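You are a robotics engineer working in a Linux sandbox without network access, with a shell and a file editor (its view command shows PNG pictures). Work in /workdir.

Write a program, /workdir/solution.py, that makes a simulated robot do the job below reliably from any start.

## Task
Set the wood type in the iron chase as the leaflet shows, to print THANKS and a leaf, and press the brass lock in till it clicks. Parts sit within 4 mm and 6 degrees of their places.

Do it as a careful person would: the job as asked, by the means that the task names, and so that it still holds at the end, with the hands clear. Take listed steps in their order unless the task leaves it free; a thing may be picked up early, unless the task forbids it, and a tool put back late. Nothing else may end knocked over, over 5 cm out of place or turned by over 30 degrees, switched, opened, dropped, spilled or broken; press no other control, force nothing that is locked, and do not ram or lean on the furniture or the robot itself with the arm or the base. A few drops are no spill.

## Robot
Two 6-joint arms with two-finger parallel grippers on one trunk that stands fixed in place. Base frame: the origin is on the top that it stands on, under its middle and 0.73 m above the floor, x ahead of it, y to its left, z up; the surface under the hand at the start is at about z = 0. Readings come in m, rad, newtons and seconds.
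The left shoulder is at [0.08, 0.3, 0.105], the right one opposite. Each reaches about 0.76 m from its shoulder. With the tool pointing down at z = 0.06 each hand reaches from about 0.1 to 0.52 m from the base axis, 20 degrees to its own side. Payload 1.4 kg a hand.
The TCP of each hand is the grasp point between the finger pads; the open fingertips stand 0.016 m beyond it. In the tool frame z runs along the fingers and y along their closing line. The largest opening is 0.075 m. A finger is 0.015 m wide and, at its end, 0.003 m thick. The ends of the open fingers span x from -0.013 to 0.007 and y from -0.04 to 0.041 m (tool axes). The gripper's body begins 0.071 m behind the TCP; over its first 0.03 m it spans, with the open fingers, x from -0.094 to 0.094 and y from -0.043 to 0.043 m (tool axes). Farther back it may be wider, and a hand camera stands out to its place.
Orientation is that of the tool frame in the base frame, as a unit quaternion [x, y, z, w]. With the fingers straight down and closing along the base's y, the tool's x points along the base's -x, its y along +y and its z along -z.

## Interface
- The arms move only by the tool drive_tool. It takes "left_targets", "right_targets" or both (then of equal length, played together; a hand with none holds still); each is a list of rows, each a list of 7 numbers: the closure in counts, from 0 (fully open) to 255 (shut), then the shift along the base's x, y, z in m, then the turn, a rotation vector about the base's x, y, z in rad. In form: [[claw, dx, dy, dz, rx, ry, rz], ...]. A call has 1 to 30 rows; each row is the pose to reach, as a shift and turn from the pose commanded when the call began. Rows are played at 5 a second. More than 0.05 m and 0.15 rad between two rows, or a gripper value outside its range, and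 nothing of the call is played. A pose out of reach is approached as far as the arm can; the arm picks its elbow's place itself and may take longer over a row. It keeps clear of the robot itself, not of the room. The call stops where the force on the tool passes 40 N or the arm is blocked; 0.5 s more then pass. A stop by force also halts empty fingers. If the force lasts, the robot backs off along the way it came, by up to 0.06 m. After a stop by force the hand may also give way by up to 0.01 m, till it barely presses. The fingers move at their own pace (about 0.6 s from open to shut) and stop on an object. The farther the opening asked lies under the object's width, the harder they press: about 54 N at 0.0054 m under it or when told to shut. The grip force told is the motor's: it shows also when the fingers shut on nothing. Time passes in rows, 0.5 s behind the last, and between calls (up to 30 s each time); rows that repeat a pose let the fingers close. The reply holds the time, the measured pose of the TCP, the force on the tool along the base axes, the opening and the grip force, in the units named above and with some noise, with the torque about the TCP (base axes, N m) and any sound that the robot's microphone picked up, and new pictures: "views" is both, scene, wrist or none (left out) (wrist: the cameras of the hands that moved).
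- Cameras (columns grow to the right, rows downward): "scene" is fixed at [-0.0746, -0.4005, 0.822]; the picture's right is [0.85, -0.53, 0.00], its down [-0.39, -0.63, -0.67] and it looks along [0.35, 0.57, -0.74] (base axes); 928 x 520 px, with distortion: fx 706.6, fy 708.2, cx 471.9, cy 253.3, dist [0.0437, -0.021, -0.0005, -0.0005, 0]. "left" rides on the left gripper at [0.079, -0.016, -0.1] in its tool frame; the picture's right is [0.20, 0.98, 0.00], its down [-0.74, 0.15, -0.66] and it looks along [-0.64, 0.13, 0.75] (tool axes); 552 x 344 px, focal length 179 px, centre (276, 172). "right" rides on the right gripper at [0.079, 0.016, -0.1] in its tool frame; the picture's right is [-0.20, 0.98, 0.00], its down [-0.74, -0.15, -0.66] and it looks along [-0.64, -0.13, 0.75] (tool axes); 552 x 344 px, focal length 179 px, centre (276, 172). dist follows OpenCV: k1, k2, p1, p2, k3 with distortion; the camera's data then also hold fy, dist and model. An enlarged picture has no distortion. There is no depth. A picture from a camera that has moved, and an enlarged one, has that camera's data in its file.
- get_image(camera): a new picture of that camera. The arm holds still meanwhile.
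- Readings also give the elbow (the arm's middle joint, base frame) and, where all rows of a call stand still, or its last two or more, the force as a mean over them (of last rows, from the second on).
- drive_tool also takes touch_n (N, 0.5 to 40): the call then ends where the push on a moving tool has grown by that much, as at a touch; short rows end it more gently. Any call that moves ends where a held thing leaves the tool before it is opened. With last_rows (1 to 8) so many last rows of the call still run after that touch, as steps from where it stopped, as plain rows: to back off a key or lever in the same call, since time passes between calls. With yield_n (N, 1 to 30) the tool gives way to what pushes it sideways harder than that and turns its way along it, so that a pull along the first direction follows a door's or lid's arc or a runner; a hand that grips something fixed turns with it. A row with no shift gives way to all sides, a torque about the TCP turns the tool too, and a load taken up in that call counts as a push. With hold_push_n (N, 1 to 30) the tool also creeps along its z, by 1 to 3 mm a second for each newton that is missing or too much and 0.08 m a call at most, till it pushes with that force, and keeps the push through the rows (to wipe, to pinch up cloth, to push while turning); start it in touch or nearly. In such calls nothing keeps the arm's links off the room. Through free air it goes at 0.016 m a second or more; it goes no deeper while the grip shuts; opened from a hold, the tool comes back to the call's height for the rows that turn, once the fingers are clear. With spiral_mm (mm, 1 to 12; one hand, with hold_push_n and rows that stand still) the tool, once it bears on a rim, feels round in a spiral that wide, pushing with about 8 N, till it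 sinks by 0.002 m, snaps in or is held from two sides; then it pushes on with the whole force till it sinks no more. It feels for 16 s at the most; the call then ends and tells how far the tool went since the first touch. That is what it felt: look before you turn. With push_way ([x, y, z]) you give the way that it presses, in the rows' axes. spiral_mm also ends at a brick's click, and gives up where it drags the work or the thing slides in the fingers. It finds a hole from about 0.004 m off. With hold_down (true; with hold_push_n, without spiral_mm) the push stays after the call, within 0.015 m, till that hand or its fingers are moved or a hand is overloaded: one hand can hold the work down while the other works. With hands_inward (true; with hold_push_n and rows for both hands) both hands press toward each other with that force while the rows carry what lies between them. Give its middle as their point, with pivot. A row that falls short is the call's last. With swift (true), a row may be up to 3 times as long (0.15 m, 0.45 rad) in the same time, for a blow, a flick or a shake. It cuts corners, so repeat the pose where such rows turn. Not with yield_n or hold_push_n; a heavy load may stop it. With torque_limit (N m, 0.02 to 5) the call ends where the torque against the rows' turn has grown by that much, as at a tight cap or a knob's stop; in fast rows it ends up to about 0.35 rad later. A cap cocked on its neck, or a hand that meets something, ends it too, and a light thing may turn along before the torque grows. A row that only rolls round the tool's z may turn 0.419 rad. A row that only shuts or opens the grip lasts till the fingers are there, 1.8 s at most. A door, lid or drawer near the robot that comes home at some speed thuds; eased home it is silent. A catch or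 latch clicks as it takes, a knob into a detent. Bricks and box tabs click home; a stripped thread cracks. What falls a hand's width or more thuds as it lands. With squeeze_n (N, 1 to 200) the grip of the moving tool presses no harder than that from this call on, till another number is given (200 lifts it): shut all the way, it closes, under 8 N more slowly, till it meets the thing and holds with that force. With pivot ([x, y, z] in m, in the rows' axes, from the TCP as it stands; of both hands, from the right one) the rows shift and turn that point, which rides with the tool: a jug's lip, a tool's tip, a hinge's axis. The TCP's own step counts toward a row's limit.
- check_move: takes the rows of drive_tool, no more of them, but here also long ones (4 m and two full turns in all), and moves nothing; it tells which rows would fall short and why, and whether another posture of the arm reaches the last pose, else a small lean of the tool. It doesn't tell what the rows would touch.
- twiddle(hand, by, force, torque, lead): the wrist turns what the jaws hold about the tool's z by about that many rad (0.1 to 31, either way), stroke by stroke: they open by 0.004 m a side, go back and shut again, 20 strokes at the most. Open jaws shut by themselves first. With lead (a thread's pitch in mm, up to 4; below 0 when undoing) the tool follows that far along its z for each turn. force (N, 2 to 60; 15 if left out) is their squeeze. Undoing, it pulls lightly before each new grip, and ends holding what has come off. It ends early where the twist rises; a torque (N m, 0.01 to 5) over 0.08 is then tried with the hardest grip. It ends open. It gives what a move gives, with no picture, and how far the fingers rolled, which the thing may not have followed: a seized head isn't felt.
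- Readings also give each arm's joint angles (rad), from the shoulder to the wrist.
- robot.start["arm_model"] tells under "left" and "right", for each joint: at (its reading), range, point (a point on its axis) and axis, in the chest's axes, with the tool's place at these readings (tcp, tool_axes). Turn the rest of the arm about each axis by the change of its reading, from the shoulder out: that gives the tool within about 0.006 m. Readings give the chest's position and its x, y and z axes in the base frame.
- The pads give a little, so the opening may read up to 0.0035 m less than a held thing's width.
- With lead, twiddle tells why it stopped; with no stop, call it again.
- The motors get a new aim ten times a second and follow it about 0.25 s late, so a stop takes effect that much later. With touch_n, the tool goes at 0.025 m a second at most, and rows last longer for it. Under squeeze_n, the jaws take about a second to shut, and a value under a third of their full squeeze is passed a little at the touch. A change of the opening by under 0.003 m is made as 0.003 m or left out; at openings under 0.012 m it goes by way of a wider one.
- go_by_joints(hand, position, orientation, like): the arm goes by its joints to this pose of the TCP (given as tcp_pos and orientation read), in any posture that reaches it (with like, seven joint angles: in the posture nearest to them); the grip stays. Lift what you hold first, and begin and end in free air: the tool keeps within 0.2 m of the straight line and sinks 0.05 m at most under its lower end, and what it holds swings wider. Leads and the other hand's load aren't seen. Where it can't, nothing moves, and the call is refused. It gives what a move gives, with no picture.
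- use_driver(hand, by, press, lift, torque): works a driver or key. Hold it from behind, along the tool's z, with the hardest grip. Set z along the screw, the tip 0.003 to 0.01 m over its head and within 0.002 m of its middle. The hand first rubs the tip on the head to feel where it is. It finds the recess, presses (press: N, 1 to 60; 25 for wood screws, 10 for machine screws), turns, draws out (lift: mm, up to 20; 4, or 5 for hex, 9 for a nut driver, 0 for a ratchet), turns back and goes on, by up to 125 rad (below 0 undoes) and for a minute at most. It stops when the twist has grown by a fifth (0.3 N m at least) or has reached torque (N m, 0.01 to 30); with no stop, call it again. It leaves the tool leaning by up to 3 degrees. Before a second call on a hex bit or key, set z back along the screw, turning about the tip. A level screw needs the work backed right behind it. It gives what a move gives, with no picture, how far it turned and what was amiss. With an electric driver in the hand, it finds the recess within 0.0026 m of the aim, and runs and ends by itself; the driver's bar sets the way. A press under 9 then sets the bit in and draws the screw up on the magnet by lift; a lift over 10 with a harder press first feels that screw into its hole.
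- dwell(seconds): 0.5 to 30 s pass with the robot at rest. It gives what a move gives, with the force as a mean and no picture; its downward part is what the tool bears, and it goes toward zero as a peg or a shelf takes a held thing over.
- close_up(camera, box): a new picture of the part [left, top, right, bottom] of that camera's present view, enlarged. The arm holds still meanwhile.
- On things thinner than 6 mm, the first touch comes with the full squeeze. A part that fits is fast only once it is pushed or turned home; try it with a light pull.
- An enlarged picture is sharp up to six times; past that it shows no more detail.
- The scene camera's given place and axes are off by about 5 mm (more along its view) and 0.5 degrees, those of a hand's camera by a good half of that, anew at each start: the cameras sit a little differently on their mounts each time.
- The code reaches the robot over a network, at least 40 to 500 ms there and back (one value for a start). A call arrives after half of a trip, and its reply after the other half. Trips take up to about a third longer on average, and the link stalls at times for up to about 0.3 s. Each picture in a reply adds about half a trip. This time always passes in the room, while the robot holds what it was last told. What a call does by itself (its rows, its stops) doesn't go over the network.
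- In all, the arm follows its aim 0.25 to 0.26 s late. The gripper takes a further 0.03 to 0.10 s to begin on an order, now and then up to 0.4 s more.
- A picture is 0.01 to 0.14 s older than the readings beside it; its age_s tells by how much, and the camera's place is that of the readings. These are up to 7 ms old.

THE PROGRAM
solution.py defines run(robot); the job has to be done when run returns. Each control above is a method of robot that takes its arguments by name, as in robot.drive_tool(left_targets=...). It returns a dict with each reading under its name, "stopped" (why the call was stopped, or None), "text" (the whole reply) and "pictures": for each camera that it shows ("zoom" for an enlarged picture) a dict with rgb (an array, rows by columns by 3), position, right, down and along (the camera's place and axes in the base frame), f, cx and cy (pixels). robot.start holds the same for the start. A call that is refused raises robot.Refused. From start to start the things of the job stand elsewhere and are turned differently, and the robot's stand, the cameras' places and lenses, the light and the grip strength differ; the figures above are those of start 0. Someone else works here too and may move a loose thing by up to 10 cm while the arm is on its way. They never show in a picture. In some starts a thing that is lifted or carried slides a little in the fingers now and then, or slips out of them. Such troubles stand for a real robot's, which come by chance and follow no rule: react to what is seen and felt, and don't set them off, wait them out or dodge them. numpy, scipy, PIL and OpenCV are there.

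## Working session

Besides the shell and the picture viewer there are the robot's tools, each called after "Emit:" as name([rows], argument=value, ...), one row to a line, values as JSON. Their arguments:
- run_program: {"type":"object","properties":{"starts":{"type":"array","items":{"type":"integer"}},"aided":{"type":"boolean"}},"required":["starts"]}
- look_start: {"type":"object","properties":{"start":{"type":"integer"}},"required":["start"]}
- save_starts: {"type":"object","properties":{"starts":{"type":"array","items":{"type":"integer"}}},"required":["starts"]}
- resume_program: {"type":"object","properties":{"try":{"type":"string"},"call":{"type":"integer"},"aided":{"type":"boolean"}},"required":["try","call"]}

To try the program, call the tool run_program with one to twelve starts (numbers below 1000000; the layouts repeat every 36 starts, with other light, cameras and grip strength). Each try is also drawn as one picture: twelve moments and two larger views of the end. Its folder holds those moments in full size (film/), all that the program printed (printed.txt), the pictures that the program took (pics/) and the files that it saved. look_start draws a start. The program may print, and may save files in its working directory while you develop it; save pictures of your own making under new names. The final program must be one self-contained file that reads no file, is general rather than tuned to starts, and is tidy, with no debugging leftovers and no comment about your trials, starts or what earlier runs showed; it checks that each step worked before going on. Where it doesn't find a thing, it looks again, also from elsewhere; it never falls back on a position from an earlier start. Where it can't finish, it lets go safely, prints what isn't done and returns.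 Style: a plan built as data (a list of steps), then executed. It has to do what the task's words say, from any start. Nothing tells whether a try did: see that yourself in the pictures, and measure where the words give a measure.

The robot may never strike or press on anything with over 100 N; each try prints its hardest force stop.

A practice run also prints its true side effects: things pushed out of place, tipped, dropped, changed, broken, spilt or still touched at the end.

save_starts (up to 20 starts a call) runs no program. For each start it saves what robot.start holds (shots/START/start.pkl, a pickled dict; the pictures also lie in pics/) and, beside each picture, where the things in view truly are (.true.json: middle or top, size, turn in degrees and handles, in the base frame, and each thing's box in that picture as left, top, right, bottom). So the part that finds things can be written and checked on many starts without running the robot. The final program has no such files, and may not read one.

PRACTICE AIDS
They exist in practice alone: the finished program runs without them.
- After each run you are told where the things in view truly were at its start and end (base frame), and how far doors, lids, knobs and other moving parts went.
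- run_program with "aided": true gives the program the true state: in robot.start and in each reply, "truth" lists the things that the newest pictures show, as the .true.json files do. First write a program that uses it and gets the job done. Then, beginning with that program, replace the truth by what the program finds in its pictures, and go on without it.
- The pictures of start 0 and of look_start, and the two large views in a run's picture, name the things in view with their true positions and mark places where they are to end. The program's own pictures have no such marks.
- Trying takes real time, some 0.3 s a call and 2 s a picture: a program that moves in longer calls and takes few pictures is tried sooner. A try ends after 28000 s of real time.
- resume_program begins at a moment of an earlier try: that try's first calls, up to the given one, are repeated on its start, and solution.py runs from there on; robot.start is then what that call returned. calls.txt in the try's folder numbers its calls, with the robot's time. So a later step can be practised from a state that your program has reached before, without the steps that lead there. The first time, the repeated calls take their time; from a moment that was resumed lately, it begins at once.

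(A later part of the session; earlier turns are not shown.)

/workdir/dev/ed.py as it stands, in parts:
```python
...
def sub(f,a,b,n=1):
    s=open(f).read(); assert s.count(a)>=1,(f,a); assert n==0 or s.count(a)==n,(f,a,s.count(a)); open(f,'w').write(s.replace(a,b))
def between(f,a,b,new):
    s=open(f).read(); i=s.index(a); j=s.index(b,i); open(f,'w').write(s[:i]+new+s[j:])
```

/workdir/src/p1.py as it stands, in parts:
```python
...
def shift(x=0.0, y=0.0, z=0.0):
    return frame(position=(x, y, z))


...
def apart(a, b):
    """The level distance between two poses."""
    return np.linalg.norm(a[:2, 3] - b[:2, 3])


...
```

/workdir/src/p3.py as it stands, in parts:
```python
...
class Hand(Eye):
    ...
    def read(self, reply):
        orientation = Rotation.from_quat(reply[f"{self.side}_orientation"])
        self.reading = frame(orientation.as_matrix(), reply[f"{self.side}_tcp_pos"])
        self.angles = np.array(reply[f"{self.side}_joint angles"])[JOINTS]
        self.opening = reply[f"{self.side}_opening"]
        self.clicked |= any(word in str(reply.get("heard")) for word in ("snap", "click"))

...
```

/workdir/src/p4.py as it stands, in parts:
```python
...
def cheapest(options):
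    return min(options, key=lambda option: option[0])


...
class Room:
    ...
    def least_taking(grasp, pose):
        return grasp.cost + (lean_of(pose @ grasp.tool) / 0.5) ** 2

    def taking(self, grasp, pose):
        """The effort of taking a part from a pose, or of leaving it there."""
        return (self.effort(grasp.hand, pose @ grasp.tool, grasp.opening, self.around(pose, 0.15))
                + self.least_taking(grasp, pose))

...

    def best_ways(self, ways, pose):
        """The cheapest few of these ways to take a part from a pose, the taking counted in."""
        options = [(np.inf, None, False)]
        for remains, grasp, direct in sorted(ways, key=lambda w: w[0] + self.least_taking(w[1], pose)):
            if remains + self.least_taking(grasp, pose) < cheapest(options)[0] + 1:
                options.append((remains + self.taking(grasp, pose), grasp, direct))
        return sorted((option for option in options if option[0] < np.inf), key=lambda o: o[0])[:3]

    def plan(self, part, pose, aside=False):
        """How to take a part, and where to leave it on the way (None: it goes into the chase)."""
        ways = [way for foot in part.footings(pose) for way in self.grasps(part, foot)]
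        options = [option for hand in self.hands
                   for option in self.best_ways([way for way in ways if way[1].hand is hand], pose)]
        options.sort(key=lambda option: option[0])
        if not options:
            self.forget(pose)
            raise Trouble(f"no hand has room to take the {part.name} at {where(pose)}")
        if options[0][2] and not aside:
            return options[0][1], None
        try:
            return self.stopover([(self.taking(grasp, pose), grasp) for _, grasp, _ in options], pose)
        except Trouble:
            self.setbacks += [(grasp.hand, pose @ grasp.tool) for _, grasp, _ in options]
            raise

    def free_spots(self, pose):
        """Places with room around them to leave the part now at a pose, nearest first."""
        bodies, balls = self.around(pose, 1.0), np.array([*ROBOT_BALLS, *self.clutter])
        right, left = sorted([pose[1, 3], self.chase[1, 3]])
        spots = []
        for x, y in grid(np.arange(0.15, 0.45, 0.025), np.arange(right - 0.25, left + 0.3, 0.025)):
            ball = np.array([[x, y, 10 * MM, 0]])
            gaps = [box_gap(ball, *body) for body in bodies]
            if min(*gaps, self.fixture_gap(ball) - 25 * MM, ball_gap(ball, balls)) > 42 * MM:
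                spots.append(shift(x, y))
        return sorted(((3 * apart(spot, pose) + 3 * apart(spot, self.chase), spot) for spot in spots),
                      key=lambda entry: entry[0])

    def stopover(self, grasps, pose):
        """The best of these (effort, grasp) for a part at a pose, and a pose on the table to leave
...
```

```bash
cd /workdir && cat src/p6*.py
```

```text
# ---------------------------------------------------------------------------------------------
# The job
# ---------------------------------------------------------------------------------------------

IN_FINGERS = spread((0.7 * DEG, 2.5 * DEG, 0.7 * DEG), (2 * MM, 0.5 * MM, 2 * MM))
SLID = spread((1 * DEG, 7 * DEG, 1 * DEG), (3 * MM, 0.5 * MM, 3 * MM))
IN_POCKET = spread((0.5 * DEG, 0.5 * DEG, 1.5 * DEG), (1.2 * MM, 0.7 * MM, 0.5 * MM))
LET_GO = spread(2 * DEG, (2 * MM, 0.7 * MM, 2 * MM))


class Job(Scout):
    """The steps of the plan, and the handling that they are made of."""

    def __init__(self, robot):
        super().__init__(robot)
        self.last_seen = {}         # where each part was when it was last handled or aimed at
        self.fallen = set()         # the parts that may have turned over unseen

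    # -- taking and leaving --

    def take(self, grasp, pose):
        """Comes down on a part by sight, grips it and lifts it."""
        hand, part, room = grasp.hand, grasp.part, self.room
        expected = room.taking(grasp, pose)
        self.register(hand)
        hand.grip(grasp.opening)
        self.travel(hand, pose @ grasp.tool)
        hand.calibrate()
        hand.grip(grasp.opening)
        if room.over_chase(pose[:3, 3]):
            self.follow_chase(hand)
        pose = self.sight(hand, part, pose, 22)
        if room.taking(grasp, pose) > expected + 2:
            raise Trouble(f"there is less room around the {part.name} than it seemed")
        room.setbacks.append((hand, pose @ grasp.tool))        # unless the grip succeeds
        if apart(hand.pose, hand.lifted(pose @ grasp.tool)) > 10 * MM:
            self.travel(hand, pose @ grasp.tool)
            pose = self.sight(hand, part, pose, 8)
        pose = self.come_down(grasp, pose)
        held = inverse(hand.pose) @ pose
        hand.grip(0)
        width = hand.opening + 1.5 * MM
        if not grasp.width - 3.5 * MM < width < grasp.span + 3.5 * MM:
            raise Trouble(f"the fingers closed to {hand.opening:.3f} m on the {part.name}")
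        hand.load, hand.grasp, hand.held = part, grasp, grasp.gripped(held, width)
        room.forget(pose)
        room.setbacks.pop()
        self.fallen.discard(part)
        hand.rise()
        self.watch(hand, chase=False)

    def come_down(self, grasp, pose):
        """Brings the open fingers from above to either side of a part; returns the part's pose."""
        hand, part = grasp.hand, grasp.part
        for _ in range(3):
            above = shift(*(pose @ grasp.foot)[:3, 2] * 20 * MM)
            hand.settle(above @ pose @ grasp.tool, tries=2)
            pose = self.sight(hand, part, pose, 8)
            miss = twist_between(hand.pose, above @ pose @ grasp.tool)
            if np.linalg.norm(miss[3:5]) < 0.4 * grasp.gap and np.linalg.norm(miss[:3]) < 3 * DEG:
                break
        if np.linalg.norm(miss[3:5]) > grasp.gap:
            raise Trouble(f"the hand would not come over the {part.name}")
        for _ in range(3):
            hand.settle(pose @ grasp.tool, tries=2)
            view = hand.look(cube(carry(pose, part.middle), 24 * MM))
            found = locate(view, part, pose, spread(1 * DEG, 1.5 * MM), self.room.around(pose))
            if found.support < 0.5:
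                raise Trouble(f"the {part.name} is not between the fingers")
            pose = self.anchor(hand, view, part, found)
            miss = (inverse(hand.pose) @ pose @ grasp.tool)[:3, 3]
            if np.linalg.norm(miss) < 2.2 * MM:
                break
            if hand.lag > 7 * MM:       # a finger stands on something, such as the chase's rim
                hand.relax(0.7)
                break
        if abs(miss[0]) > 4 * MM or abs(miss[1]) > grasp.gap or miss[2] > grasp.depth - 4.5 * MM:
            raise Trouble(f"the fingers did not get down beside the {part.name}")
        return pose

    def watch(self, hand, chase=True):
        """Measures how the load sits in the fingers, and where it is against the chase."""
        part, room = hand.load, self.room
        if not hand.holds():
            raise Trouble(f"the {part.name} has slipped out of the fingers")
        pose = hand.pose @ hand.held
        points = carry(pose, part.corners * [1.3, 1.3, 1.15])
        if chase:
            along = carry(inverse(room.chase), pose[:3, 3])[0] + np.array([-48, 34]) * MM
            section = grid(along, [-38 * MM, 38 * MM], [FLOOR, RIM])
            points = np.vstack([points, carry(room.chase, section)])
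        view = hand.look(points)
        if chase:
            self.sight_row(hand, view)
        tool = hand.pose
        pose = tool @ hand.held
        others, play = room.around(pose), IN_FINGERS / (100 if chase else 1)
        found = fit(view, part, pose, in_base_axes(play, tool), others)
        if found.support < 0.75:
            slid = locate(view, part, pose, in_base_axes(SLID, tool), others)
            if slid.support > found.support + 0.12 and slid.count > found.count + 10:
                found = slid
        if found.support < 0.4:
            raise Trouble(f"the {part.name} does not show in the fingers as it should")
        hand.held = inverse(tool) @ found.pose
        return found.pose

    @staticmethod
    def release(hand, gap=GRIP_GAP):
        """Opens the fingers and draws them up and away from the part."""
        hand.load = None
        hand.grip(hand.opening + 2 * gap)
        hand.relax()
        hand.rise()

    def is_free(self, hand, place):
        """Whether the table is bare around a place beneath the load."""
        steps = np.arange(-28, 29, 2) * MM
        points = plane(place[0, 3] + steps, place[1, 3] + steps, 8 * MM)
        view = hand.look(points.reshape(-1, 3))
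        view.hide_bodies(hand.bodies(), 6 * MM)
        return (view.flatten(view.colour * view.clear, points) > 0.3).mean() < 0.04

    def leave(self, hand, place):
        """Stands the load on the table, at a place or at the next best that is free."""
        part, room = hand.load, self.room
        for _ in range(4):
            tool = place @ hand.grasp.tool
            self.travel(hand, tool)
            if self.is_free(hand, place):
                break
            room.clutter.append(np.r_[place[:3, 3], 20 * MM])
            place = room.stopover([(0, hand.grasp)], place)[1]
        hand.line(raised(tool, 8 * MM - part.lowest(tool @ hand.held)))
        self.put_down(hand)

    def put_down(self, hand):
        """Lowers the load straight down till it stands, and lets go."""
        part = hand.load
        hand.line(raised(hand.pose, -part.lowest(hand.pose @ hand.held) - 10 * MM), step=3 * MM)
        pose = part.laid_flat(hand.pose @ hand.held)
        hand.relax()
        self.release(hand)
        self.room.note(Sighting(part, pose, 1.0, all_round=part not in self.fallen))

    # -- setting --

    def sight_row(self, hand, view):
        """Learns where a hand is from the chase and from the last type set in it."""
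        room = self.room
        self.sight_chase(hand, view)
        for age, (name, place) in enumerate(list(room.seated.items())[:-3:-1]):
            covariance = hand.uncertainty(place[:3, 3]) + in_base_axes(IN_POCKET, place)
            found = locate(view, PARTS[name], place, covariance, room.around(place) + hand.bodies())
            if found.support > 0.7 and found.count > 40:
                slack = spread(np.array([0.5, 0.5, 3]) * DEG, np.array([0.2 + age, 2, 0.3]) * MM)
                hand.learn(view, found, place, in_base_axes(slack, place))
                return

    def miss(self, pose, goal):
        """The twist from a pose to a goal, in the chase's axes."""
        return (twist_between(pose, goal).reshape(2, 3) @ self.room.chase[:3, :3]).ravel()

    def nudge(self, hand, twist, step=3 * MM):
        """Moves the load by a twist in the chase's axes."""
        twist = (np.reshape(twist, (2, 3)) @ self.room.chase[:3, :3].T).ravel()
        hand.line(moved(hand.pose @ hand.held, twist) @ inverse(hand.held), step)

    def line_up(self, hand, goal, along):
        """Brings the load by sight, in ever smaller steps down, to just above a place in the
        pocket, and within `along` of it along the row.  Returns its pose."""
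        pose = self.watch(hand)
        for number, height in enumerate(np.array([18, 11, 7, 5, 4, 4, 4, 4]) * MM):
            miss = self.miss(pose, raised(goal, RIM - FLOOR + height))
            small = np.array([1.2 * DEG, 1.2 * DEG, 0.7 * DEG, along / 2, 0.2 * MM, 0])
            if number:
                miss = np.where(np.abs(miss) < small, 0, miss) * [1, 1, 1, 0.85, 0.85, 1]
                miss[5] = min(miss[5], 0) if miss[5] < 2.5 * MM else miss[5]
            self.nudge(hand, miss, step=6 * MM)
            pose = self.watch(hand)
            miss = np.abs(self.miss(pose, goal))
            if (miss[4] + miss[2] * hand.load.width / 2 < 0.6 * MM and miss[3] < along
                    and miss[:2].max() < 2 * DEG and pose[2, 3] < RIM + 7.5 * MM):
                break
        return pose

    def sink(self, hand, goal, along):
        """Lowers the load into the pocket; returns its pose, or None if it stays on the rim."""
        pose = self.line_up(hand, goal, along)
        miss = self.miss(pose, raised(goal, RIM - FLOOR - 5 * MM))
        self.nudge(hand, miss * [0, 0, 0, 0, 0.7, 1], step=2 * MM)
        for _ in range(4):
            pose = self.watch(hand)
            if pose[2, 3] < RIM - 2.5 * MM:
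                return pose
            miss = self.miss(pose, goal)
            miss *= [0, 0, 1, abs(miss[3]) > along / 2, 1.3, 0]
            self.nudge(hand, miss + [0, 0, 0, 0, 0, -2 * MM], step=1 * MM)
        hand.relax()
        self.nudge(hand, (0, 0, 0, 0, 0, 12 * MM))
        return None

    def insert(self, hand):
        """Sets the load in the pocket a little off the row, slides it up to the row, and lets go.
        The lock goes straight down on its pin."""
        part, room = hand.load, self.room
        self.travel(hand, room.setting(hand.grasp)[1] @ inverse(hand.held))
        self.follow_chase(hand)
        slot, locking = part.nearest(room.slot(part), hand.pose @ hand.held), part.name == "lock"
        spare = PIN[0] - 3 * MM - carry(inverse(room.chase), slot[:3, 3])[0] - part.width / 2
        gap = -0.2 * MM if locking else min(9 * MM, spare / 2)
        for _ in range(4):
            pose = self.sink(hand, shift(*room.chase[:3, 0] * gap) @ slot,
                             0.5 * MM if locking else gap / 2.5)
            if pose is not None:
                break
        else:
            self.fallen.add(part)
            raise Trouble(f"the {part.name} stays on the chase's rim")
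        if not locking:
            self.nudge(hand, (0, 0, 0, 0, 0, min(0, FLOOR + 4 * MM - pose[2, 3])))
            self.nudge(hand, (0, 0, 0, self.miss(pose, slot)[3] - 10 * MM, 0, 0), step=2 * MM)
            self.watch(hand)
            hand.relax(0.3)
        self.nudge(hand, (0, 0, 0, 0, 0, FLOOR - 2.5 * MM - (hand.pose @ hand.held)[2, 3]))
        self.watch(hand)
        hand.relax(0.4)
        self.release(hand, 6 * MM)
        room.seated[part.name] = slot
        if self.faults(hand, list(room.seated)[-2:])[-1:] == [part.name]:
            room.unseat(part.name)
            raise Trouble(f"the {part.name} does not sit as it should")

    def faults(self, hand, names):
        """Measures parts in the chase from where a hand is; returns those that sit amiss."""
        room, faulty = self.room, []
        self.follow_chase(hand)
        view = hand.look(np.vstack([cube(room.seated[name][:3, 3] + [0, 0, 10 * MM], 40 * MM)
                                    for name in names]))
        self.sight_chase(hand, view)
        for name in names:
            part, pose = PARTS[name], room.seated[name]
            found = locate(view, part, pose, in_base_axes(LET_GO, pose), room.around(pose))
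            miss = np.abs(self.miss(found.pose, part.nearest(room.slot(part), pose)))
            if found.support > 0.7:
                room.seated[name] = levelled(found.pose, FLOOR)
            slack = (2 if name == ROW[-1] else 4) * MM      # the last must leave room for the lock
            amiss = miss[:3].max() > 6 * DEG or miss[3] > slack or miss[5] > 5 * MM
            if found.support < 0.7 or amiss:
                faulty.append(name)
        return faulty

    def recover(self):
        """After some trouble: frees the busy hand of its load and lifts it clear."""
        hand = self.busy
        if hand is None:
            return
        hand.relax()
        if hand.holds():
            pose = hand.pose @ hand.held
            self.leave(hand, self.room.stopover([(0, hand.grasp)], pose)[1])
            return
        lost, hand.load = hand.load, None
        if hand.claw == 255:
            hand.grip(min(WIDEST, max(hand.opening, DEPTH) + 2 * GRIP_GAP))
        if lost:
            self.last_seen[lost] = hand.pose @ hand.held
            self.fallen.add(lost)
        hand.rise()

    def fetch(self, part):
        """Finds a part that is not in its place yet; returns its pose."""
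        room = self.room
        centre = np.r_[carry(self.last_seen.get(part, room.chase), part.middle)[:2], 20 * MM]
        if not room.find(part) and part in self.fallen and self.busy:
            view = self.busy.look(cube(centre, 45 * MM))
            seen = self.identify(self.busy, view, centre, 22, part)
            if seen:
                self.record(view, seen)
        if not self.search([part], centre, part):
            for seen in room.loose:
                seen.score = min(seen.score, SEEN)
            if not self.search([part], room.chase[:3, 3], part):
                return None
        seen = room.find(part)
        hidden = tilt_of(seen.pose) > 1 or (part in self.fallen and not part.glyph)
        if hidden and not seen.all_round and part.lies_flat(seen.pose):
            self.make_out(seen)
        self.last_seen[part] = room.find(part).pose
        return room.find(part).pose

    def handle(self, part, aside=False):
        """Brings a part from wherever it lies into the chase, or else (`aside`) onto the table."""
        for _ in range(8):
            try:
                self.recover()
                pose = self.fetch(part)
                if pose is None:
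                    break
                grasp, stopover = self.room.plan(part, pose, aside)
                self.take(grasp, pose)
                if stopover is None:
                    return self.insert(grasp.hand)
                self.leave(grasp.hand, stopover)
                if aside:
                    return None
            except MISHAPS as trouble:
                print(f"{part.name}: {trouble}; trying again")
        failed = "taken" if self.room.find(part) else "found"
        raise Trouble(f"the {part.name} could not be {failed}")

    # -- the steps of the plan --

    def set(self, name):
        self.handle(PARTS[name])

    def review(self):
        """Looks along the whole row from its side; returns the parts that sit amiss."""
        room, faulty = self.room, []
        names = list(room.seated)
        for group in (names[:4], names[4:]):
            middle = np.mean([room.seated[name][:3, 3] for name in group], axis=0) * [1, 1, 0]
            ways = [(hand, tool_pose(middle + turn(z=yaw)[:3, :3] @ (25 * MM, 0, 0.085), yaw))
                    for hand in self.hands
                    for yaw in yaw_of(room.chase) + np.arange(0, 360, 45) * DEG]
            hand, tool = min(ways, key=lambda way: room.effort(*way, WIDEST)
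                             + (way[0] is not self.busy) + abs(way[1][:3, 0] @ room.chase[:3, 0]))
            self.register(hand)
            self.travel(hand, tool)
            hand.grip(WIDEST)
            doubtful = self.faults(hand, group)
            if doubtful:
                hand.line(raised(hand.pose, 20 * MM))
                faulty += self.faults(hand, doubtful)
        return faulty

    def proofread(self, _):
        """Checks the row before it is locked, and sets it anew from the first fault on."""
        room = self.room
        for _ in range(3):
            for name in ROW:
                if name not in room.seated:
                    self.set(name)
            faulty = self.review()
            if not faulty:
                return
            print("Setting anew from the", faulty[0], "on")
            for name in reversed(ROW[ROW.index(faulty[0]):]):
                room.unseat(name)
                if name != faulty[0]:
                    self.handle(PARTS[name], aside=True)
        raise Trouble("the row will not come right")

    def press(self, name):
        """Presses the lock down with the shut fingertips, harder each time, till it clicks."""
        room = self.room
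        for force in (20, 26, 30):
            if name not in room.seated:
                self.set(name)
            top = room.seated[name] @ shift(z=PARTS[name].height)
            tools = [top @ turn(z=yaw) @ DOWN @ shift(-2 * MM, 0, -TIP) for yaw in (0, np.pi)]
            ways = itertools.product(self.hands, tools)
            hand, tool = min(ways, key=lambda way: room.effort(*way, 0)
                             + 0.1 * np.linalg.norm(twist_between(way[0].pose, way[1])))
            self.register(hand)
            self.travel(hand, tool)
            hand.grip(0)
            self.follow_chase(hand)
            for height in (12 * MM, 6 * MM):
                self.sight_row(hand, hand.look(cube(top[:3, 3], 45 * MM)))
                hand.settle(raised(tool, height), tries=2)
            hand.push(force)
            hand.rise()
            if any(each.clicked for each in self.hands):
                return
            if name in self.review():
                room.unseat(name)
        raise Trouble("the lock did not click")

    def inspect(self, _):
        """Looks the finished row over."""
        faulty = self.review()
        if faulty:
            raise Trouble(f"these do not seem to sit as they should: {', '.join(faulty)}")

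    def perform(self, action, name):
        """Does a step of the plan, with two more tries if there is trouble."""
        for tries_left in (2, 1, 0):
            try:
                self.recover()
                return getattr(self, action)(name)
            except MISHAPS as trouble:
                if not tries_left:
                    raise
                print(f"{action}: {trouble}; trying again")

    def finish(self):
        """Lets go of whatever is held and takes the hands clear."""
        for tries_left in range(4, -1, -1):
            try:
                if not tries_left and self.busy and self.busy.holds():
                    self.put_down(self.busy)
                self.recover()
                if self.busy:
                    self.rest(self.busy)
                return
            except MISHAPS as trouble:
                print(f"While clearing the hands: {trouble}")


def run(robot):
    job, steps = Job(robot), list(PLAN)
    try:
        while steps:
            job.perform(*steps[0])
            steps.pop(0)
        print("The type is set and the lock has clicked home.")
    except Exception as trouble:
        left = ", ".join(" ".join(filter(None, step)) for step in steps)
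        print(f"Stopped: {trouble}. Not done: {left}.")
    finally:
        job.finish()
```

```bash
cd /workdir && cat dev/state.py dev/same.py dev/t25.py dev/t22.py dev/ed.py mk.sh dev/wrap.py
```

```text
import sys; sys.path.insert(0,'dev')
from t9 import upto
from replay import source
import types, pickle, os, numpy as np
def state(run,call):
    """room state of a run at a call, loaded into the current source"""
    f=f'/tmp/state_{run}_{call}.pkl'
    if not os.path.exists(f):
        g0,R=upto(run,call); j=g0['JOB'][0]; o=j.room
        pickle.dump(dict(start=R.start,chase=o.chase,leaflet=o.leaflet,walls=o.walls,seated=o.seated,loose=[(s.part.name,s.pose,s.score) for s in o.loose],err=[h.error for h in j.hands],
            setbacks=[(h.side,p) for h,p in getattr(o,'setbacks',[])]),open(f,'wb'))
    S=pickle.load(open(f,'rb')); g={}; exec(source(),g)
    new=g['Job'](types.SimpleNamespace(start=S['start'])); room=new.room
    room.chase,room.leaflet,room.walls,room.seated=S['chase'],S['leaflet'],S['walls'],S['seated']
    room.loose=[g['Sighting'](g['PARTS'][n],p,s) for n,p,s in S['loose']]
    for a,e in zip(new.hands,S['err']): a.error=e
    room.setbacks=[(new.hands[s=='right'],p) for s,p in S['setbacks']]
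    return g,new
"""replays a run with the present source and tells whether it gives the same calls"""
import sys; exec(open('/workdir/dev/replay.py').read())
folder=sys.argv[1]; R=Replay('/workdir/runs/'+folder)
worst=[0]
class Cmp:
    start=R.start; Refused=R.Refused
    def __getattr__(s,name):
        def f(**kw):
            r=getattr(R,name)(**kw); old=R.log[R.i][1]
            for k,v in kw.items():
                if isinstance(v,str): assert v==old[k]
                else:
                    a,b=np.array(v,float),np.array(old[k],float)
                    if a.shape!=b.shape: print('shape',R.i,name,k); continue
                    worst[0]=max(worst[0],np.abs(a-b).max())
            return r
        return f
g={'OFFLINE':True}; exec(source(*sys.argv[2:],'/workdir/dev/wrap.py'),g)
try: g['run'](Cmp())
except End as e: print('End',e)
print(folder,R.i,len(R.log),'worst',worst)
import sys; exec(open('/workdir/dev/replay.py').read())
R=Replay('/workdir/runs/028_start46')
g={'OFFLINE':True}; exec(source(),g); g['print']=lambda *a:None
Room=g['Room']; so=Room.stopover
def stop(room,grasps,pose):
    try: return so(room,grasps,pose)
    except g['Trouble']:
        st={'chase':room.chase,'leaflet':room.leaflet,'walls':room.walls,'seated':room.seated,'pose':pose,'err':[h.error for h in room.hands],'setbacks':[(h.side,p) for h,p in room.setbacks]}
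        pickle.dump(st,open('/tmp/st46.pkl','wb'))
        for e,gr in grasps:
            foot,parting=gr.parting()
            spots=room.free_spots(pose)
            t=[room.taking(gr,s@g['turn'](z=y)@parting) for _,s in spots for y in np.arange(12)*np.pi/6]
            print(e,gr.hand.side,'lean',g['lean_of'](pose@gr.tool)/g['DEG'],'gap',gr.gap,gr.depth,'w',gr.width,'spots',len(spots),'min',min(t),'tilt',g['tilt_of'](parting)/g['DEG'],foot[2,2],'tcp z',(parting@gr.tool)[2,3])
            h=gr.hand; tool=spots[0][1]@parting@gr.tool
            f,w,u=h.balls(tool,gr.opening,h.angles)
            print('  finger z',(f[:,2]-f[:,3]).min(),'wrist z',(w[:-2,2]-w[:-2,3]).min(), pose[:3,3],[h.error[6:8] for h in room.hands])
        raise End
Room.stopover=stop
try: g['run'](R)
except End: pass
import sys; sys.path.insert(0,'dev')
from state import *
import glob,json,time
g,j=state("020_start0",163); globals().update(g); room=j.room
for h in j.hands: h.error=np.zeros(14)
room.loose=[];room.seated={};room.setbacks=[]; room.leaflet=None; room.walls={}
room.fixture_gap=lambda b,w=True:1.0
room.chase=shift(0.34,0.9)@turn(z=-np.pi/2)
part=PARTS['N']; rng=np.random.default_rng(0)
G=[Grasp(h,part,part.feet[0],q,p,gr) for h in j.hands for q in range(4) for p in PITCHES for gr in GRIPS[:4]]
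pts=[]
for f in glob.glob('runs/*/log.pkl'):
    try: L=pickle.load(open(f,'rb'))
    except Exception: continue
    if 'inject' in open(f.replace('log.pkl','solution.py')).read(): continue
    first={}
    for n,kw,r in L[:]:
        for t in r.get('truth') or []:
            if ('block' in t['name'] or 'lock' in t['name']) and t['centre'][2]<0.0125: first.setdefault((t['name'],round(t['centre'][0],2),round(t['centre'][1],2)),t['centre'])
    pts+=list(first.values())
pts=np.unique(np.round(pts,2),axis=0)
im=np.full((700,1300,3),255,np.uint8); P=lambda x,y:(int((0.8-y)*1000),int((0.62-x)*1000))
for x,y in grid(np.arange(0.0,0.6,0.025),np.arange(-0.3,0.76,0.025)):
    if min(np.hypot(x,y)-0.07,np.hypot(x-.062,y-.3)-0.05,np.hypot(x-.062,y+.3)-0.05)<0: continue
    pose=shift(x,y)@turn(z=rng.uniform(0,6.3)); best=np.inf
    for gr in sorted(G,key=lambda gr:room.least_taking(gr,pose)):
        if room.least_taking(gr,pose)>best or best<3: break
        best=min(best,room.taking(gr,pose))
    cv2.circle(im,P(x,y),11,(0,0,255) if best==np.inf else (0,180,255) if best>6 else (160,255,255) if best>3 else (190,240,190),-1)
for p in pts: cv2.circle(im,P(*p[:2]),3,(0,0,0),-1)
for y in np.arange(-0.3,0.8,0.1): cv2.putText(im,f'{y:.1f}',P(-0.04,y+.015),0,.5,(0,0,0))
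for x in np.arange(0,0.61,0.1): cv2.putText(im,f'{x:.1f}',P(x,-0.35),0,.5,(0,0,0))
cv2.imwrite('m.png',im)
p1,p2,p3,p4,p5,p6=(f'/workdir/src/p{i}.py' for i in range(1,7))
def sub(f,a,b,n=1):
    s=open(f).read(); assert s.count(a)>=1,(f,a); assert n==0 or s.count(a)==n,(f,a,s.count(a)); open(f,'w').write(s.replace(a,b))
def between(f,a,b,new):
    s=open(f).read(); i=s.index(a); j=s.index(b,i); open(f,'w').write(s[:i]+new+s[j:])
#!/bin/bash
# ./mk.sh [extra.py..] | ./mk.sh final | ./mk.sh resume RUNFOLDER CALL [extra.py..]
cd /workdir
if [ "$1" = final ]; then cat src/p*.py > solution.py
elif [ "$1" = resume ]; then f=$2; c=$3; shift 3; (cat src/p*.py "$@" dev/wrap.py dev/resume.py; echo "RESUME=('/workdir/runs/$f',$c)") > solution.py
else cat src/p*.py "$@" dev/wrap.py > solution.py; fi
python3 -c "exec(open('solution.py').read())"


# ---- dev only ----
import pickle, traceback, time, functools
np.set_printoptions(precision=1, suppress=True, linewidth=200, floatmode='fixed')
U=np.r_[[DEG]*3,[MM]*3]
class Logged:
    def __init__(s, robot):
        s.r=robot; s.start=robot.start; s.Refused=robot.Refused; s.log=[('start',{},s.slim(robot.start))]; s.truth={}; s.note(robot.start)
    def note(s,r):
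        for t in r.get('truth') or []: s.truth[t['name'].replace('letter ','').replace(' block','').replace('brass ','')]=t
    def slim(s,r):
        d={k:v for k,v in r.items() if k!='pictures'}
        d['pictures']={c:{k:v for k,v in p.items() if k!='rgb'} for c,p in (r.get('pictures') or {}).items()}
        return d
    def __getattr__(s,name):
        def f(**kw):
            r=getattr(s.r,name)(**kw); s.log.append((name,kw,s.slim(r))); s.note(r); s.last=r
            if r.get('stopped'): dbg('STOPPED',r['stopped'])
            if 'hold_push_n' in kw: dbg('PUSH',kw['hold_push_n'],r['left_tcp_pos'],r['left_force'],r['right_force'])
            for l in set(r['text'].splitlines()):
                if any(w in l for w in ('sound','click','thud','short','heard')): dbg('TEXT',l[:130])
            return r
        return f
DBG=[]; LR=[None]; JOB=[None]
def dbg(*a):
    DBG.append(f"[{len(LR[0].log)-1}] "+' '.join(str(x) for x in a))
def xy(p): return f"({p[0,3]/MM:.0f},{p[1,3]/MM:.0f},{p[2,3]/MM:.0f} {yaw_of(p)/DEG:.0f}d t{tilt_of(p)/DEG:.0f})"
def true_at(p):
    c=[(np.hypot(*(np.array(t['centre'][:2])-p[:2,3])),n,t) for n,t in LR[0].truth.items()]
    if not c: return ''
    d,n,t=min(c,key=lambda e:e[0]); return f"TRUE {n} {(np.array(t['centre'])/MM).round().astype(int)} {t['yaw']:.0f}d t{t['tilt']}"
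def inch(p):
    q=inverse(JOB[0].room.chase)@p
    return twist_between(np.eye(4),q@turn(z=np.pi*(q[0,0]<0)))/U
def trace(owner,name,fmt,pre=None):
    f=getattr(owner,name)
    @functools.wraps(f)
    def g(*a,**k):
        if pre: dbg(pre(*a,**k))
        r=f(*a,**k)
        if fmt:
            t=fmt(r,*a,**k)
            if t: dbg(t)
        return r
    setattr(owner,name,g)
FITS=[]
_locate=locate
def locate(view,shape,*a,**k):
    r=_locate(view,shape,*a,**k); FITS.append(f"{getattr(shape,'name','ch')}:{r.support:.2f}/{r.count}"); return r
_recognise=recognise
def recognise(*a,**k):
    r=_recognise(*a,**k); FITS.append('{'+' '.join(f'{s.part.name}{s.score:.2f}' for s in r[:2])+'}'); return r
def fits():
    t=' '.join(FITS); FITS.clear(); return t
_print=print
def print(*a): dbg('PRINT',*a); _print(*a)
_fallen=recognise_fallen
def recognise_fallen(*a,**k):
    r=_fallen(*a,**k); FITS.append('<'+' '.join(f'{s.score:.2f}t{tilt_of(s.pose)/DEG:.0f}' for s in r[:3])+'>'); return r
trace(Job,'__init__',lambda r,j,*a:JOB.__setitem__(0,j))
trace(Job,'handle',None,lambda j,p,aside=False:f'===== {p.name} {aside or ""}')
trace(Job,'study',lambda r,j,e,v:f"study {getattr(e,'side','scene')} {xy(e.pose) if hasattr(e,'side') else ''} reg {e.registered} chase {xy(j.room.chase) if j.room.chase is not None else None} leaflet {xy(j.room.leaflet) if j.room.leaflet is not None else None} walls {[int(1000*w[1,3]) for w in j.room.walls.values()]} {[round(float(x),2) for k,x in j.evidence.items()]}")
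trace(Job,'identify',lambda r,j,e,v,s,*a:f"  id {getattr(e,'side','scene')} {fits()} -> "+(f"{r.part.name} {r.score:.2f} {xy(r.pose)} " if r else f'None at {s[:2]/MM} ')+true_at(r.pose if r else shift(*s)))
trace(Job,'sight',lambda r,j,h,p,*a:f"  sight {fits()} {xy(r)} {true_at(r)}" if FITS else None)
trace(Job,'make_out',lambda r,j,s:f"  make_out {xy(s.pose)} -> {xy(j.room.find(s.part).pose)} up {j.room.find(s.part).pose[:3,2]} {true_at(s.pose)}")
trace(Job,'watch',lambda r,j,h,chase=True:f"  watch {fits()} "+(f"inch {inch(r)}" if chase else f"LIFTED {h.opening} "+xy(r))+f" held {twist_between(inverse(h.grasp.tool),h.held)/U} lag {twist_between(h.reading,h.command)[3:]/MM}")
MISS=[]
_miss=Job.miss
Job.miss=lambda j,a,b:(MISS.append(_miss(j,a,b)),MISS[-1].copy())[1]
trace(Job,'faults',lambda r,j,h,n:f"  faults {r} {fits()} "+' '.join(f'{k} {v/U}' for k,v in zip(n,MISS[-len(n):])))
trace(Job,'is_free',lambda r,j,h,p:f"  is_free {r} {xy(p)}")
trace(Room,'plan',lambda r,room,p,pose,*a:f"plan {p.name} {xy(pose)} {r[0].hand.side} y{heading(r[0].tool)[0]/DEG:.0f} lean{lean_of(pose@r[0].tool)/DEG:.0f} w{r[0].width/MM:.0f}/{r[0].span/MM:.0f} g{r[0].gap/MM:.0f} c{r[0].cost} e{room.taking(r[0],pose):.1f} via {xy(r[1]) if r[1] is not None else None} cpu {time.process_time():.0f}")
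trace(Job,'register',lambda r,j,h:None if not FITS else f"register {h.side} {fits()} err {h.error[:6]/DEG} {h.error[6:8]/MM} cal {h.clarity:.2f} {(h.mount-h.given)[:3,3]/MM}")
_run=run
def run(robot):
    LR[0]=lr=Logged(robot); t0=time.process_time()
    try: _run(lr)
    except Exception: dbg(traceback.format_exc()); _print(traceback.format_exc()[-300:])
    finally:
        dbg('cpu',round(time.process_time()-t0),'pics',sum(l[0]=='close_up' for l in lr.log))
        if not globals().get('OFFLINE'): pickle.dump(lr.log,open('log.pkl','wb')); open('dbg.txt','w').write('\n'.join(DBG)+'\n')
```

```bash
cd /workdir && cp -r src bak/src_028b && cat > /tmp/e.py <<'EOF'
exec(open('/workdir/dev/ed.py').read())
between(p4,"    def best_ways(","    def plan(",'''    def best_ways(self, ways, pose):
        """The cheapest few of these ways to take a part from a pose, the taking counted in."""
        options = [(np.inf, None, False)]
        bounds = [remains + self.least_taking(grasp, pose) for remains, grasp, _ in ways]
        for bound, (remains, grasp, direct) in sorted(zip(bounds, ways), key=lambda w: w[0]):
            if bound < cheapest(options)[0] + 1:
                options.append((remains + self.taking(grasp, pose), grasp, direct))
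        return sorted((option for option in options if option[0] < np.inf), key=lambda o: o[0])[:3]

''')
sub(p4,'''        try:
            return self.stopover([(self.taking(grasp, pose), grasp) for _, grasp, _ in options], pose)
        except Trouble:
            self.setbacks += [(grasp.hand, pose @ grasp.tool) for _, grasp, _ in options]
            raise
''','''        grasps = [(self.taking(grasp, pose), grasp) for _, grasp, _ in options]
        try:
            return self.stopover(grasps, pose)
        except Trouble:
            self.setbacks += [(grasp.hand, pose @ grasp.tool) for _, grasp in grasps]
            raise
''')
sub(p4,'''                spots.append(shift(x, y))
        return sorted(((3 * apart(spot, pose) + 3 * apart(spot, self.chase), spot) for spot in spots),
                      key=lambda entry: entry[0])
''','''                spot = shift(x, y)
                spots.append((3 * apart(spot, pose) + 3 * apart(spot, self.chase), spot))
        return sorted(spots, key=lambda entry: entry[0])
''')
sub(p4,'"""Places with room around them to leave the part now at a pose, nearest first."""','"""(detour, place) for the places with room to leave the part now at a pose, best first."""')
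EOF
python3 /tmp/e.py; awk 'length>100 {print FILENAME": "FNR}' src/p*.py; ./mk.sh; (time python3 dev/same.py 025_start50) 2>&1 | tail -8; cat dev/replay.py | head -60
```

```text
The type is set and the lock has clicked home.
025_start50 392 393 worst [0]

real	0m21.746s
user	0m24.885s
sys	0m0.192s
"""offline replay of a run: R=Replay(folder); g=program(folder or None)"""
import pickle,glob,sys,os,json,numpy as np,cv2
class End(BaseException): pass
class Replay:
    class Refused(Exception): pass
    def __init__(s,folder,stop=None):
        s.log=pickle.load(open(folder+'/log.pkl','rb')); s.i=0; s.stop=stop
        files=sorted(glob.glob(folder+'/pics/*.png')); s.files={}; left={}
        for f in files: left.setdefault(f.rsplit('_',1)[1][:-4],[]).append(f)
        for i,(n,kw,r) in enumerate(s.log):
            for c in r['pictures']: s.files[i,c]=left[c].pop(0)
        s.start=s.reply(0)
    def reply(s,i):
        r=dict(s.log[i][2]); r['pictures']={c:dict(p,rgb=cv2.imread(s.files[i,c])[...,::-1].copy()) for c,p in r['pictures'].items()}; return r
    def __getattr__(s,name):
        def f(**kw):
            s.i+=1
            if s.i>=len(s.log) or s.log[s.i][0]!=name or (s.stop and s.i>s.stop): raise End(f'{s.i} {name}')
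            return s.reply(s.i)
        return f
def source(*extra):
    return ''.join(open(f).read() for f in sorted(glob.glob('/workdir/src/p*.py'))+list(extra))
def overlay(g,view,bodies,scale=2,others=(),crop=None):
    im=cv2.resize(view.rgb[...,::-1],None,fx=scale,fy=scale,interpolation=cv2.INTER_CUBIC)
    im[cv2.resize(view.clear,im.shape[1::-1])<.5]//=2
    for shape,pose in bodies:
        e=g['Edges'](view,shape,pose,[b for b in list(bodies)+list(others) if b[0] is not shape]); t,ok=e.locate(2.5)
        for p,q,k,f in zip(e.pixels,t,ok,e.faint):
            good=k and np.linalg.norm(p-q)<1.2
            cv2.circle(im,tuple(np.int32(((p+.5)*scale-.5)*16)),16,((255,200,0) if f else (0,255,0)) if good else ((255,0,255) if f else (0,0,255)),-1,cv2.LINE_AA,4)
    return im
def keep_rgb(g):
    init=g['View'].__init__
    def wrapped(s,picture,*a,**k): init(s,picture,*a,**k); s.rgb=picture['rgb']
    g['View'].__init__=wrapped
```

```bash
cd /workdir && cat src/p1.py
```

```text
"""Set wood type in the iron chase as the leaflet shows, and press the brass lock home.

The arms' readings are off by several degrees, so every grasp and every insertion is steered by
the hand cameras: models of the parts are fitted to the pictures, and each fit also teaches the
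hand where it truly is.  Lengths are in metres, poses are 4 x 4 matrices in the base frame.
"""
import itertools
from dataclasses import dataclass

import cv2
import numpy as np
from scipy.ndimage import maximum_filter
from scipy.spatial.transform import Rotation

MM = 1e-3
DEG = np.pi / 180

# The job: each step is (action, part).  The row is built from the chase's far end to its pin.
PLAN = [
    ("survey", None),
    ("set", "leaf"), ("set", "S"), ("set", "K"),
    ("set", "N"), ("set", "A"),
    ("set", "H"), ("set", "T"),
    ("proofread", None),
    ("set", "lock"),
    ("press", "lock"),
    ("inspect", None),
]
ROW = [name for action, name in PLAN if action == "set" and name != "lock"]


# ---------------------------------------------------------------------------------------------
# Poses
# ---------------------------------------------------------------------------------------------

def frame(rotation=np.eye(3), position=(0, 0, 0)):
    pose = np.eye(4)
    pose[:3, :3], pose[:3, 3] = rotation, position
    return pose


def rotation(vector):
    return cv2.Rodrigues(np.asarray(vector, float))[0]


def turn(x=0.0, y=0.0, z=0.0):
    return frame(rotation((x, y, z)))


def shift(x=0.0, y=0.0, z=0.0):
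    return frame(position=(x, y, z))


def inverse(pose):
    return frame(pose[:3, :3].T, -pose[:3, :3].T @ pose[:3, 3])


def carry(pose, points):
    return np.asarray(points) @ pose[:3, :3].T + pose[:3, 3]


def moved(pose, twist):
    """The pose turned about its own origin by twist[:3] and shifted by twist[3:] (base axes)."""
    return frame(rotation(twist[:3]) @ pose[:3, :3], pose[:3, 3] + twist[3:])


def twist_between(start, goal):
    spin = goal[:3, :3] @ start[:3, :3].T
    axis = (spin - spin.T)[[2, 0, 1], [1, 2, 0]] / 2
    sine, cosine = np.sqrt(axis @ axis), (np.trace(spin) - 1) / 2
    if cosine < -0.99:
        axis = Rotation.from_matrix(spin).as_rotvec()
    elif sine > 1e-9:
        axis *= np.arctan2(sine, cosine) / sine
    return np.concatenate([axis, goal[:3, 3] - start[:3, 3]])


def straight(start, goal, step):
    """Poses from just after `start` to `goal`, at most `step` apart."""
    twist = twist_between(start, goal)
    count = int(max(np.linalg.norm(twist[3:]) / step, np.linalg.norm(twist[:3]) / 0.1)) + 1
    return [moved(start, twist * (i + 1) / count) for i in range(count)]


def angle_between(a, b):
    return np.linalg.norm(twist_between(a, b)[:3])


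def cross(a, b):
    return np.array([a[1] * b[2] - a[2] * b[1], a[2] * b[0] - a[0] * b[2],
                     a[0] * b[1] - a[1] * b[0]])


def lever(offset):
    """Turns a twist about one point into the same twist about the point `offset` from it."""
    matrix = np.eye(6)
    matrix[3:, :3] = np.cross(np.eye(3), offset).T
    return matrix


def spread(angles, lengths):
    """The covariance of a twist with these standard deviations."""
    return np.diag(np.r_[np.broadcast_to(angles, 3), np.broadcast_to(lengths, 3)] ** 2)


def in_base_axes(covariance, pose):
    axes = np.kron(np.eye(2), pose[:3, :3])
    return axes @ covariance @ axes.T


def wrap(angle):
    return (angle + np.pi) % (2 * np.pi) - np.pi


def yaw_of(pose):
    return np.arctan2(pose[1, 0], pose[0, 0])


def tilt_of(pose):
    return np.arccos(np.clip(pose[2, 2], -1, 1))


def levelled(pose, height=0.0):
    return shift(*pose[:2, 3], height) @ turn(z=yaw_of(pose))


def raised(pose, height):
    return shift(z=height) @ pose


def apart(a, b):
    """The level distance between two poses."""
    return np.linalg.norm(a[:2, 3] - b[:2, 3])


def where(pose):
    return "({:.3f}, {:.3f}, {:.3f})".format(*pose[:3, 3])


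def grid(*axes):
    return np.stack(np.meshgrid(*axes, indexing="ij"), -1).reshape(-1, len(axes))


def millimetres(text):
    return np.array([[float(n) for n in point.split(",")] for point in text.split()]) * MM


# ---------------------------------------------------------------------------------------------
# Models of the things
# ---------------------------------------------------------------------------------------------

GREY, IRON, IRON_TOP, INK, WOOD = range(5)
LIGHTNESS = np.array([1.0, 0.0, 0.2, 0.15, 0.75])
WOOD_TINTS, BRASS_TINTS = (0.85, 1.54), (1.54, 2.4)     # (green - blue) / (red - green)

DEPTH = 32 * MM             # every part, across the chase
TYPE_HIGH = 23.3 * MM
FLOOR = 12 * MM             # the pocket's floor and rim above the table
RIM = 23 * MM
POCKET = np.array([95.6, 16.85]) * MM
FRAME = np.array([110.3, 32.1]) * MM
BED = np.array([113, 36]) * MM
PIN = np.array([84.15, 0, 24]) * MM

LEAFLET_HALF_WIDTH, LEAFLET_SLANT, LEAFLET_LEAN = 0.21, 0.305, 30 * DEG
# The wood-coloured drawings on the leaflet: left, right, bottom, top on its face.
LEAFLET_PRINT = millimetres("""-65,-182,55,75 166,143,50,86 84,-28,68,88 126,112,116,138
    82,25,184,214 -126,-171,183,217 -23,-72,183,217 -138,-152,248,270 -178,-192,248,270
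    -77,-90,248,270 -36,-52,248,270""")


class Shape:
    """A rigid thing made of boxes, perhaps with a raised glyph (clockwise outlines) on top."""

    def __init__(self, boxes, glyph=(), spacing=1 * MM):
        self.boxes = [(np.array(low), np.array(high), stuff) for low, high, stuff in boxes]
        self.low = np.min([box[0] for box in self.boxes], axis=0)
        self.high = np.max([box[1] for box in self.boxes], axis=0)
        self.corners = grid(*zip(self.low, self.high))
        self.glyph = glyph
        lines = []
        for low, high, _ in self.boxes:
            corners = grid(*zip(low, high))
            lines += [(corners[i], corners[i + bit])
                      for i in range(8) for bit in (1, 2, 4) if not i & bit]
        self.points, self.tangents, self.lines = self.sample(lines, spacing)
        if glyph:
            lines = [(np.r_[a, 0], np.r_[b, 0])
                     for ring in glyph for a, b in zip(ring, np.roll(ring, -1, axis=0))]
            self.glyph_edges = self.sample(lines, 0.8 * spacing)
            self.stencil = np.zeros((400, 400), np.uint8)
            cv2.fillPoly(self.stencil, [np.int32(ring / (0.1 * MM) + 200) for ring in glyph], 1)

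    @staticmethod
    def sample(lines, spacing):
        points, tangents, numbers = [], [], []
        for number, (a, b) in enumerate(lines):
            length = np.linalg.norm(b - a)
            count = max(1, int(length / spacing))
            points += [a + (b - a) * (i + 0.5) / count for i in range(count)]
            tangents += [(b - a) / length] * count
            numbers += [number] * count
        return np.array(points), np.array(tangents), np.array(numbers)

    def outline(self, eye):
        """Points, directions and numbers of the edges that may show from `eye` (shape's frame)."""
        if not self.glyph or eye[2] < 2 * TYPE_HIGH:
            return self.points, self.tangents, self.lines
        points, tangents, lines = self.glyph_edges
        facing = np.cross(tangents, eye - points)[:, 2] > 0
        points = np.c_[points[:, :2], np.where(facing, self.high[2], TYPE_HIGH)]
        return (np.vstack([self.points, points]), np.vstack([self.tangents, tangents]),
                np.r_[self.lines, lines + len(self.lines)])

    def cast(self, eye, rays):
        """How far along each ray the shape is met, and what it is made of there."""
        depth, stuff = np.full(len(rays), np.inf), np.full(len(rays), GREY)
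        rays = np.where(np.abs(rays) < 1e-9, 1e-9, rays)
        for low, high, material in self.boxes:
            a, b = (low - eye) / rays, (high - eye) / rays
            entries = np.minimum(a, b)
            enter, leave = entries.max(1), np.maximum(a, b).min(1)
            hit = (enter < leave) & (enter > 0) & (enter < depth)
            depth[hit], stuff[hit] = enter[hit], material
            if material == IRON:
                stuff[hit & (entries.argmax(1) == 2)] = IRON_TOP
        for height in np.linspace(self.high[2] + 1e-6, TYPE_HIGH, 5) if self.glyph else ():
            along = (height - eye[2]) / rays[:, 2]
            cell = np.clip((eye[:2] + rays[:, :2] * along[:, None]) / (0.1 * MM) + 200, 0, 399)
            inked = self.stencil[cell[:, 1].astype(int), cell[:, 0].astype(int)] > 0
            hit = inked & (along > 0) & (along < depth)
            depth[hit], stuff[hit] = along[hit], INK
        return depth, stuff


class Part(Shape):
    """A block.  Its origin is the middle of its foot; x runs along the row, y up the glyph."""

    def __init__(self, name, width, height, symmetric, *outlines):
        self.name, self.width, self.height = name, width * MM, height * MM
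        self.symmetric = symmetric
        self.tints = WOOD_TINTS if outlines else BRASS_TINTS
        self.size = np.array([self.width, DEPTH, TYPE_HIGH if outlines else self.height])
        self.middle = self.size * [0, 0, 0.5]
        # For each face, the frame in which the part stands on it.  Its proper foot comes first.
        faces = [turn(*DEG * np.array(angles)) for angles in
                 ((0, 0), (90, 0), (-90, 0), (0, 90), (0, -90), (180, 0))]
        self.feet = [shift(*self.middle) @ face @ shift(z=-np.abs(face[:3, 2]) @ self.size / 2)
                     for face in faces]
        half = self.size[:2] / 2
        super().__init__([((*-half, 0), (*half, self.height), WOOD)],
                         [millimetres(text) for text in outlines])

    def foot(self, pose):
        """The frame of the face that is lowest at this pose."""
        return max(self.feet, key=lambda foot: (pose @ foot)[2, 2])

    def footings(self, pose):
        """Frames to grip the part by: its lowest face and, if it leans, a level one."""
        foot = self.foot(pose)
        if tilt_of(pose @ foot) < 8 * DEG:
            return [foot]
        x, y, z = carry(pose, self.middle)
        base = z + 7 * MM - np.abs(pose[2, :3]) @ self.size
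        return [foot, inverse(pose) @ shift(x, y, base) @ turn(z=yaw_of(pose @ foot))]

    def lies_flat(self, pose):
        """Whether a part seen at this pose lies on the bare table."""
        stand = pose @ self.foot(pose)
        return tilt_of(stand) < 8 * DEG and stand[2, 3] < 8 * MM

    def laid_flat(self, pose):
        foot = self.foot(pose)
        return levelled(pose @ foot) @ inverse(foot)

    def lowest(self, pose):
        return carry(pose, self.corners)[:, 2].min()

    def likenesses(self, pose):
        """The poses in which the part serves as it does in this one."""
        return [pose, pose @ turn(z=np.pi)] if self.symmetric else [pose]

    def nearest(self, pose, other):
        """Of the poses that look like `pose`, the one that is turned least from `other`."""
        rolls = [shift(*self.middle) @ turn(y=quarter * np.pi / 2) @ shift(*-self.middle)
                 for quarter in range(1 if self.glyph else 4)]
        return min((like @ roll for like in self.likenesses(pose) for roll in rolls),
                   key=lambda like: angle_between(like, other))


PARTS = {part.name: part for part in [
    Part("leaf", 30, 21, False,
         """-6.7,13.8 -5.6,12.1 -4.6,11.2 -3.2,11 -1.6,7 0.8,11 2.8,11.1 3.9,11.9 6.4,12 6.8,6.9
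         5.6,4.5 5.9,2.4 11.8,1.4 10.8,-1.6 11.4,-4.4 7.4,-6.1 8,-9.4 8.9,-10.6 4.8,-11.6
         1.8,-10.5 0.4,-10.4 -0.6,-13.1 -2,-10.8 -2.3,-9 -3.5,-9.1 -2.3,-13.6 -3.4,-13.8
         -4.5,-10.2 -5,-7.2 -8.6,-7.6 -10,-2.2 -12.4,1.8 -12.2,2.7 -10.6,2.8 -10.6,6.2
         -11.6,9.8 -9.6,9"""),
    Part("S", 20, 21, True,
         """0.2,12.75 2.8,12.25 5.5,10.8 7.4,8.4 8.1,6 8.05,3.7 6.8,0.9 5,-0.85 2.75,-1.95
         -1.3,-2.6 -2.9,-3.6 -3.55,-5.2 -2.8,-6.9 -1.4,-7.7 0,-8 2.2,-7.35 3.6,-5.5 7.7,-7.55
         6.6,-9.6 4.75,-11.3 2.45,-12.35 -0.2,-12.75 -2.8,-12.25 -5.5,-10.8 -7.4,-8.4 -8.1,-6
         -8.05,-3.7 -6.8,-0.9 -5,0.85 -2.75,1.95 1.3,2.6 2.9,3.6 3.55,5.2 2.8,6.9 1.4,7.7 0,8
         -2.2,7.35 -3.6,5.5 -7.7,7.55 -6.6,9.6 -4.75,11.3 -2.45,12.35"""),
    Part("K", 22, 21, False,
         """-9,12.6 -3,12.6 4.5,3.2 4.5,12.6 9.3,12.6 9.3,-12.6 4.5,-12.6 4.5,-4.7 2.2,-1.7
         -3.7,-12.6 -9.1,-12.6 -1,2.4"""),
    Part("N", 24, 21, True,
         """-10.1,12.6 -5.4,12.6 -5.4,-4.3 5,12.6 10.1,12.6 10.1,-12.6 5.4,-12.6 5.4,4.3
         -5,-12.6 -10.1,-12.6"""),
    Part("A", 26, 21, False,
         "-3.3,12.7 3.3,12.7 11.25,-12.6 6.25,-12.6 4.55,-7.2 -4.55,-7.2 -6.25,-12.6 -11.25,-12.6",
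         "0,7.4 -3.15,-2.8 3.15,-2.8"),
    Part("H", 23, 21, True,
         """-9.6,12.6 -4.95,12.6 -4.95,2.15 4.95,2.15 4.95,12.6 9.6,12.6 9.6,-12.6 4.95,-12.6
         4.95,-2.15 -4.95,-2.15 -4.95,-12.6 -9.6,-12.6"""),
    Part("T", 21, 21, False,
         "-8.65,12.6 8.65,12.6 8.65,8.25 2.35,8.25 2.35,-12.6 -2.35,-12.6 -2.35,8.25 -8.65,8.25"),
    Part("lock", 22, 22.5, True),
]}

# The chase's origin is the middle of its foot; x runs along the pocket toward the pin.
CHASE = Shape([
    ((*-BED, 0), (*BED, FLOOR - 2 * MM), IRON),
    ((*-BED, FLOOR - 2 * MM), (*BED, FLOOR), GREY),
    ((-FRAME[0], POCKET[1], FLOOR), (FRAME[0], FRAME[1], RIM), IRON),
    ((-FRAME[0], -FRAME[1], FLOOR), (FRAME[0], -POCKET[1], RIM), IRON),
    ((-FRAME[0], -POCKET[1], FLOOR), (-POCKET[0], POCKET[1], RIM), IRON),
    ((POCKET[0], -POCKET[1], FLOOR), (FRAME[0], POCKET[1], RIM), IRON),
], spacing=1.6 * MM)

# The left hand's fingers as its camera sees them (tool frame, fingers shut), for the finger at
# -y and the one at +y.  The first TIP_POINTS points outline the tip.  The right hand mirrors it.
FINGER_OUTLINES = {
    -1: millimetres("""3.3,2.1,3 7,0.1,13.5 7.9,-1.4,13.5 7.3,-2.5,13.5 3.8,-8.6,-8
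        7,-25,-54 11,-23,-66 -20,-30,-75 -45,2,-57 -3.7,3.2,-16"""),
    1: millimetres("""-3.6,0.2,14 6.8,0.1,14 7.4,1.6,14 7.1,3.1,14 5.8,8.7,-8
        15,21,-56 10,27,-72 -20,25,-80 -44,2,-45 -10.2,0.2,7.7"""),
}
TIP_POINTS = 5
PALM = millimetres("-30,-70,-62 -30,70,-62 -30,70,-200 -30,-70,-200")
TIP = 16 * MM               # the fingertips beyond the TCP
WIDEST = 75 * MM

# Balls (x, y, z, radius; tool frame) that cover the left hand and its shut +y finger.
HAND_BALLS = millimetres("""85,-17,-107,18 55,-11,-112,10 20,-5,-115,12 -44,0,-120,32 -44,0,-160,32
    -80,0,-100,18 -15,33,-82,15 -15,-33,-82,15 -86,35,-79,12 -86,-35,-79,12 -86,35,-95,12
    -86,-35,-95,12 -86,0,-79,12""")
FINGER_BALLS = millimetres("""4,1,12,4 -2,1,12,4 3,3,3,6 -6,3,2,6 1,6,-10,9 -12,6,-12,9
    0,10,-32,13 -24,10,-38,13 2,14,-58,14 -38,16,-62,16 -68,14,-66,14""")
# The same for the robot's mast and the feet of its arms (base frame).
ROBOT_BALLS = millimetres("""0,0,10,60 0,0,70,50 -10,0,130,40 -30,0,190,35 -50,0,250,35
    60,300,30,45 70,300,100,52 60,-300,30,45 70,-300,100,52""")
```

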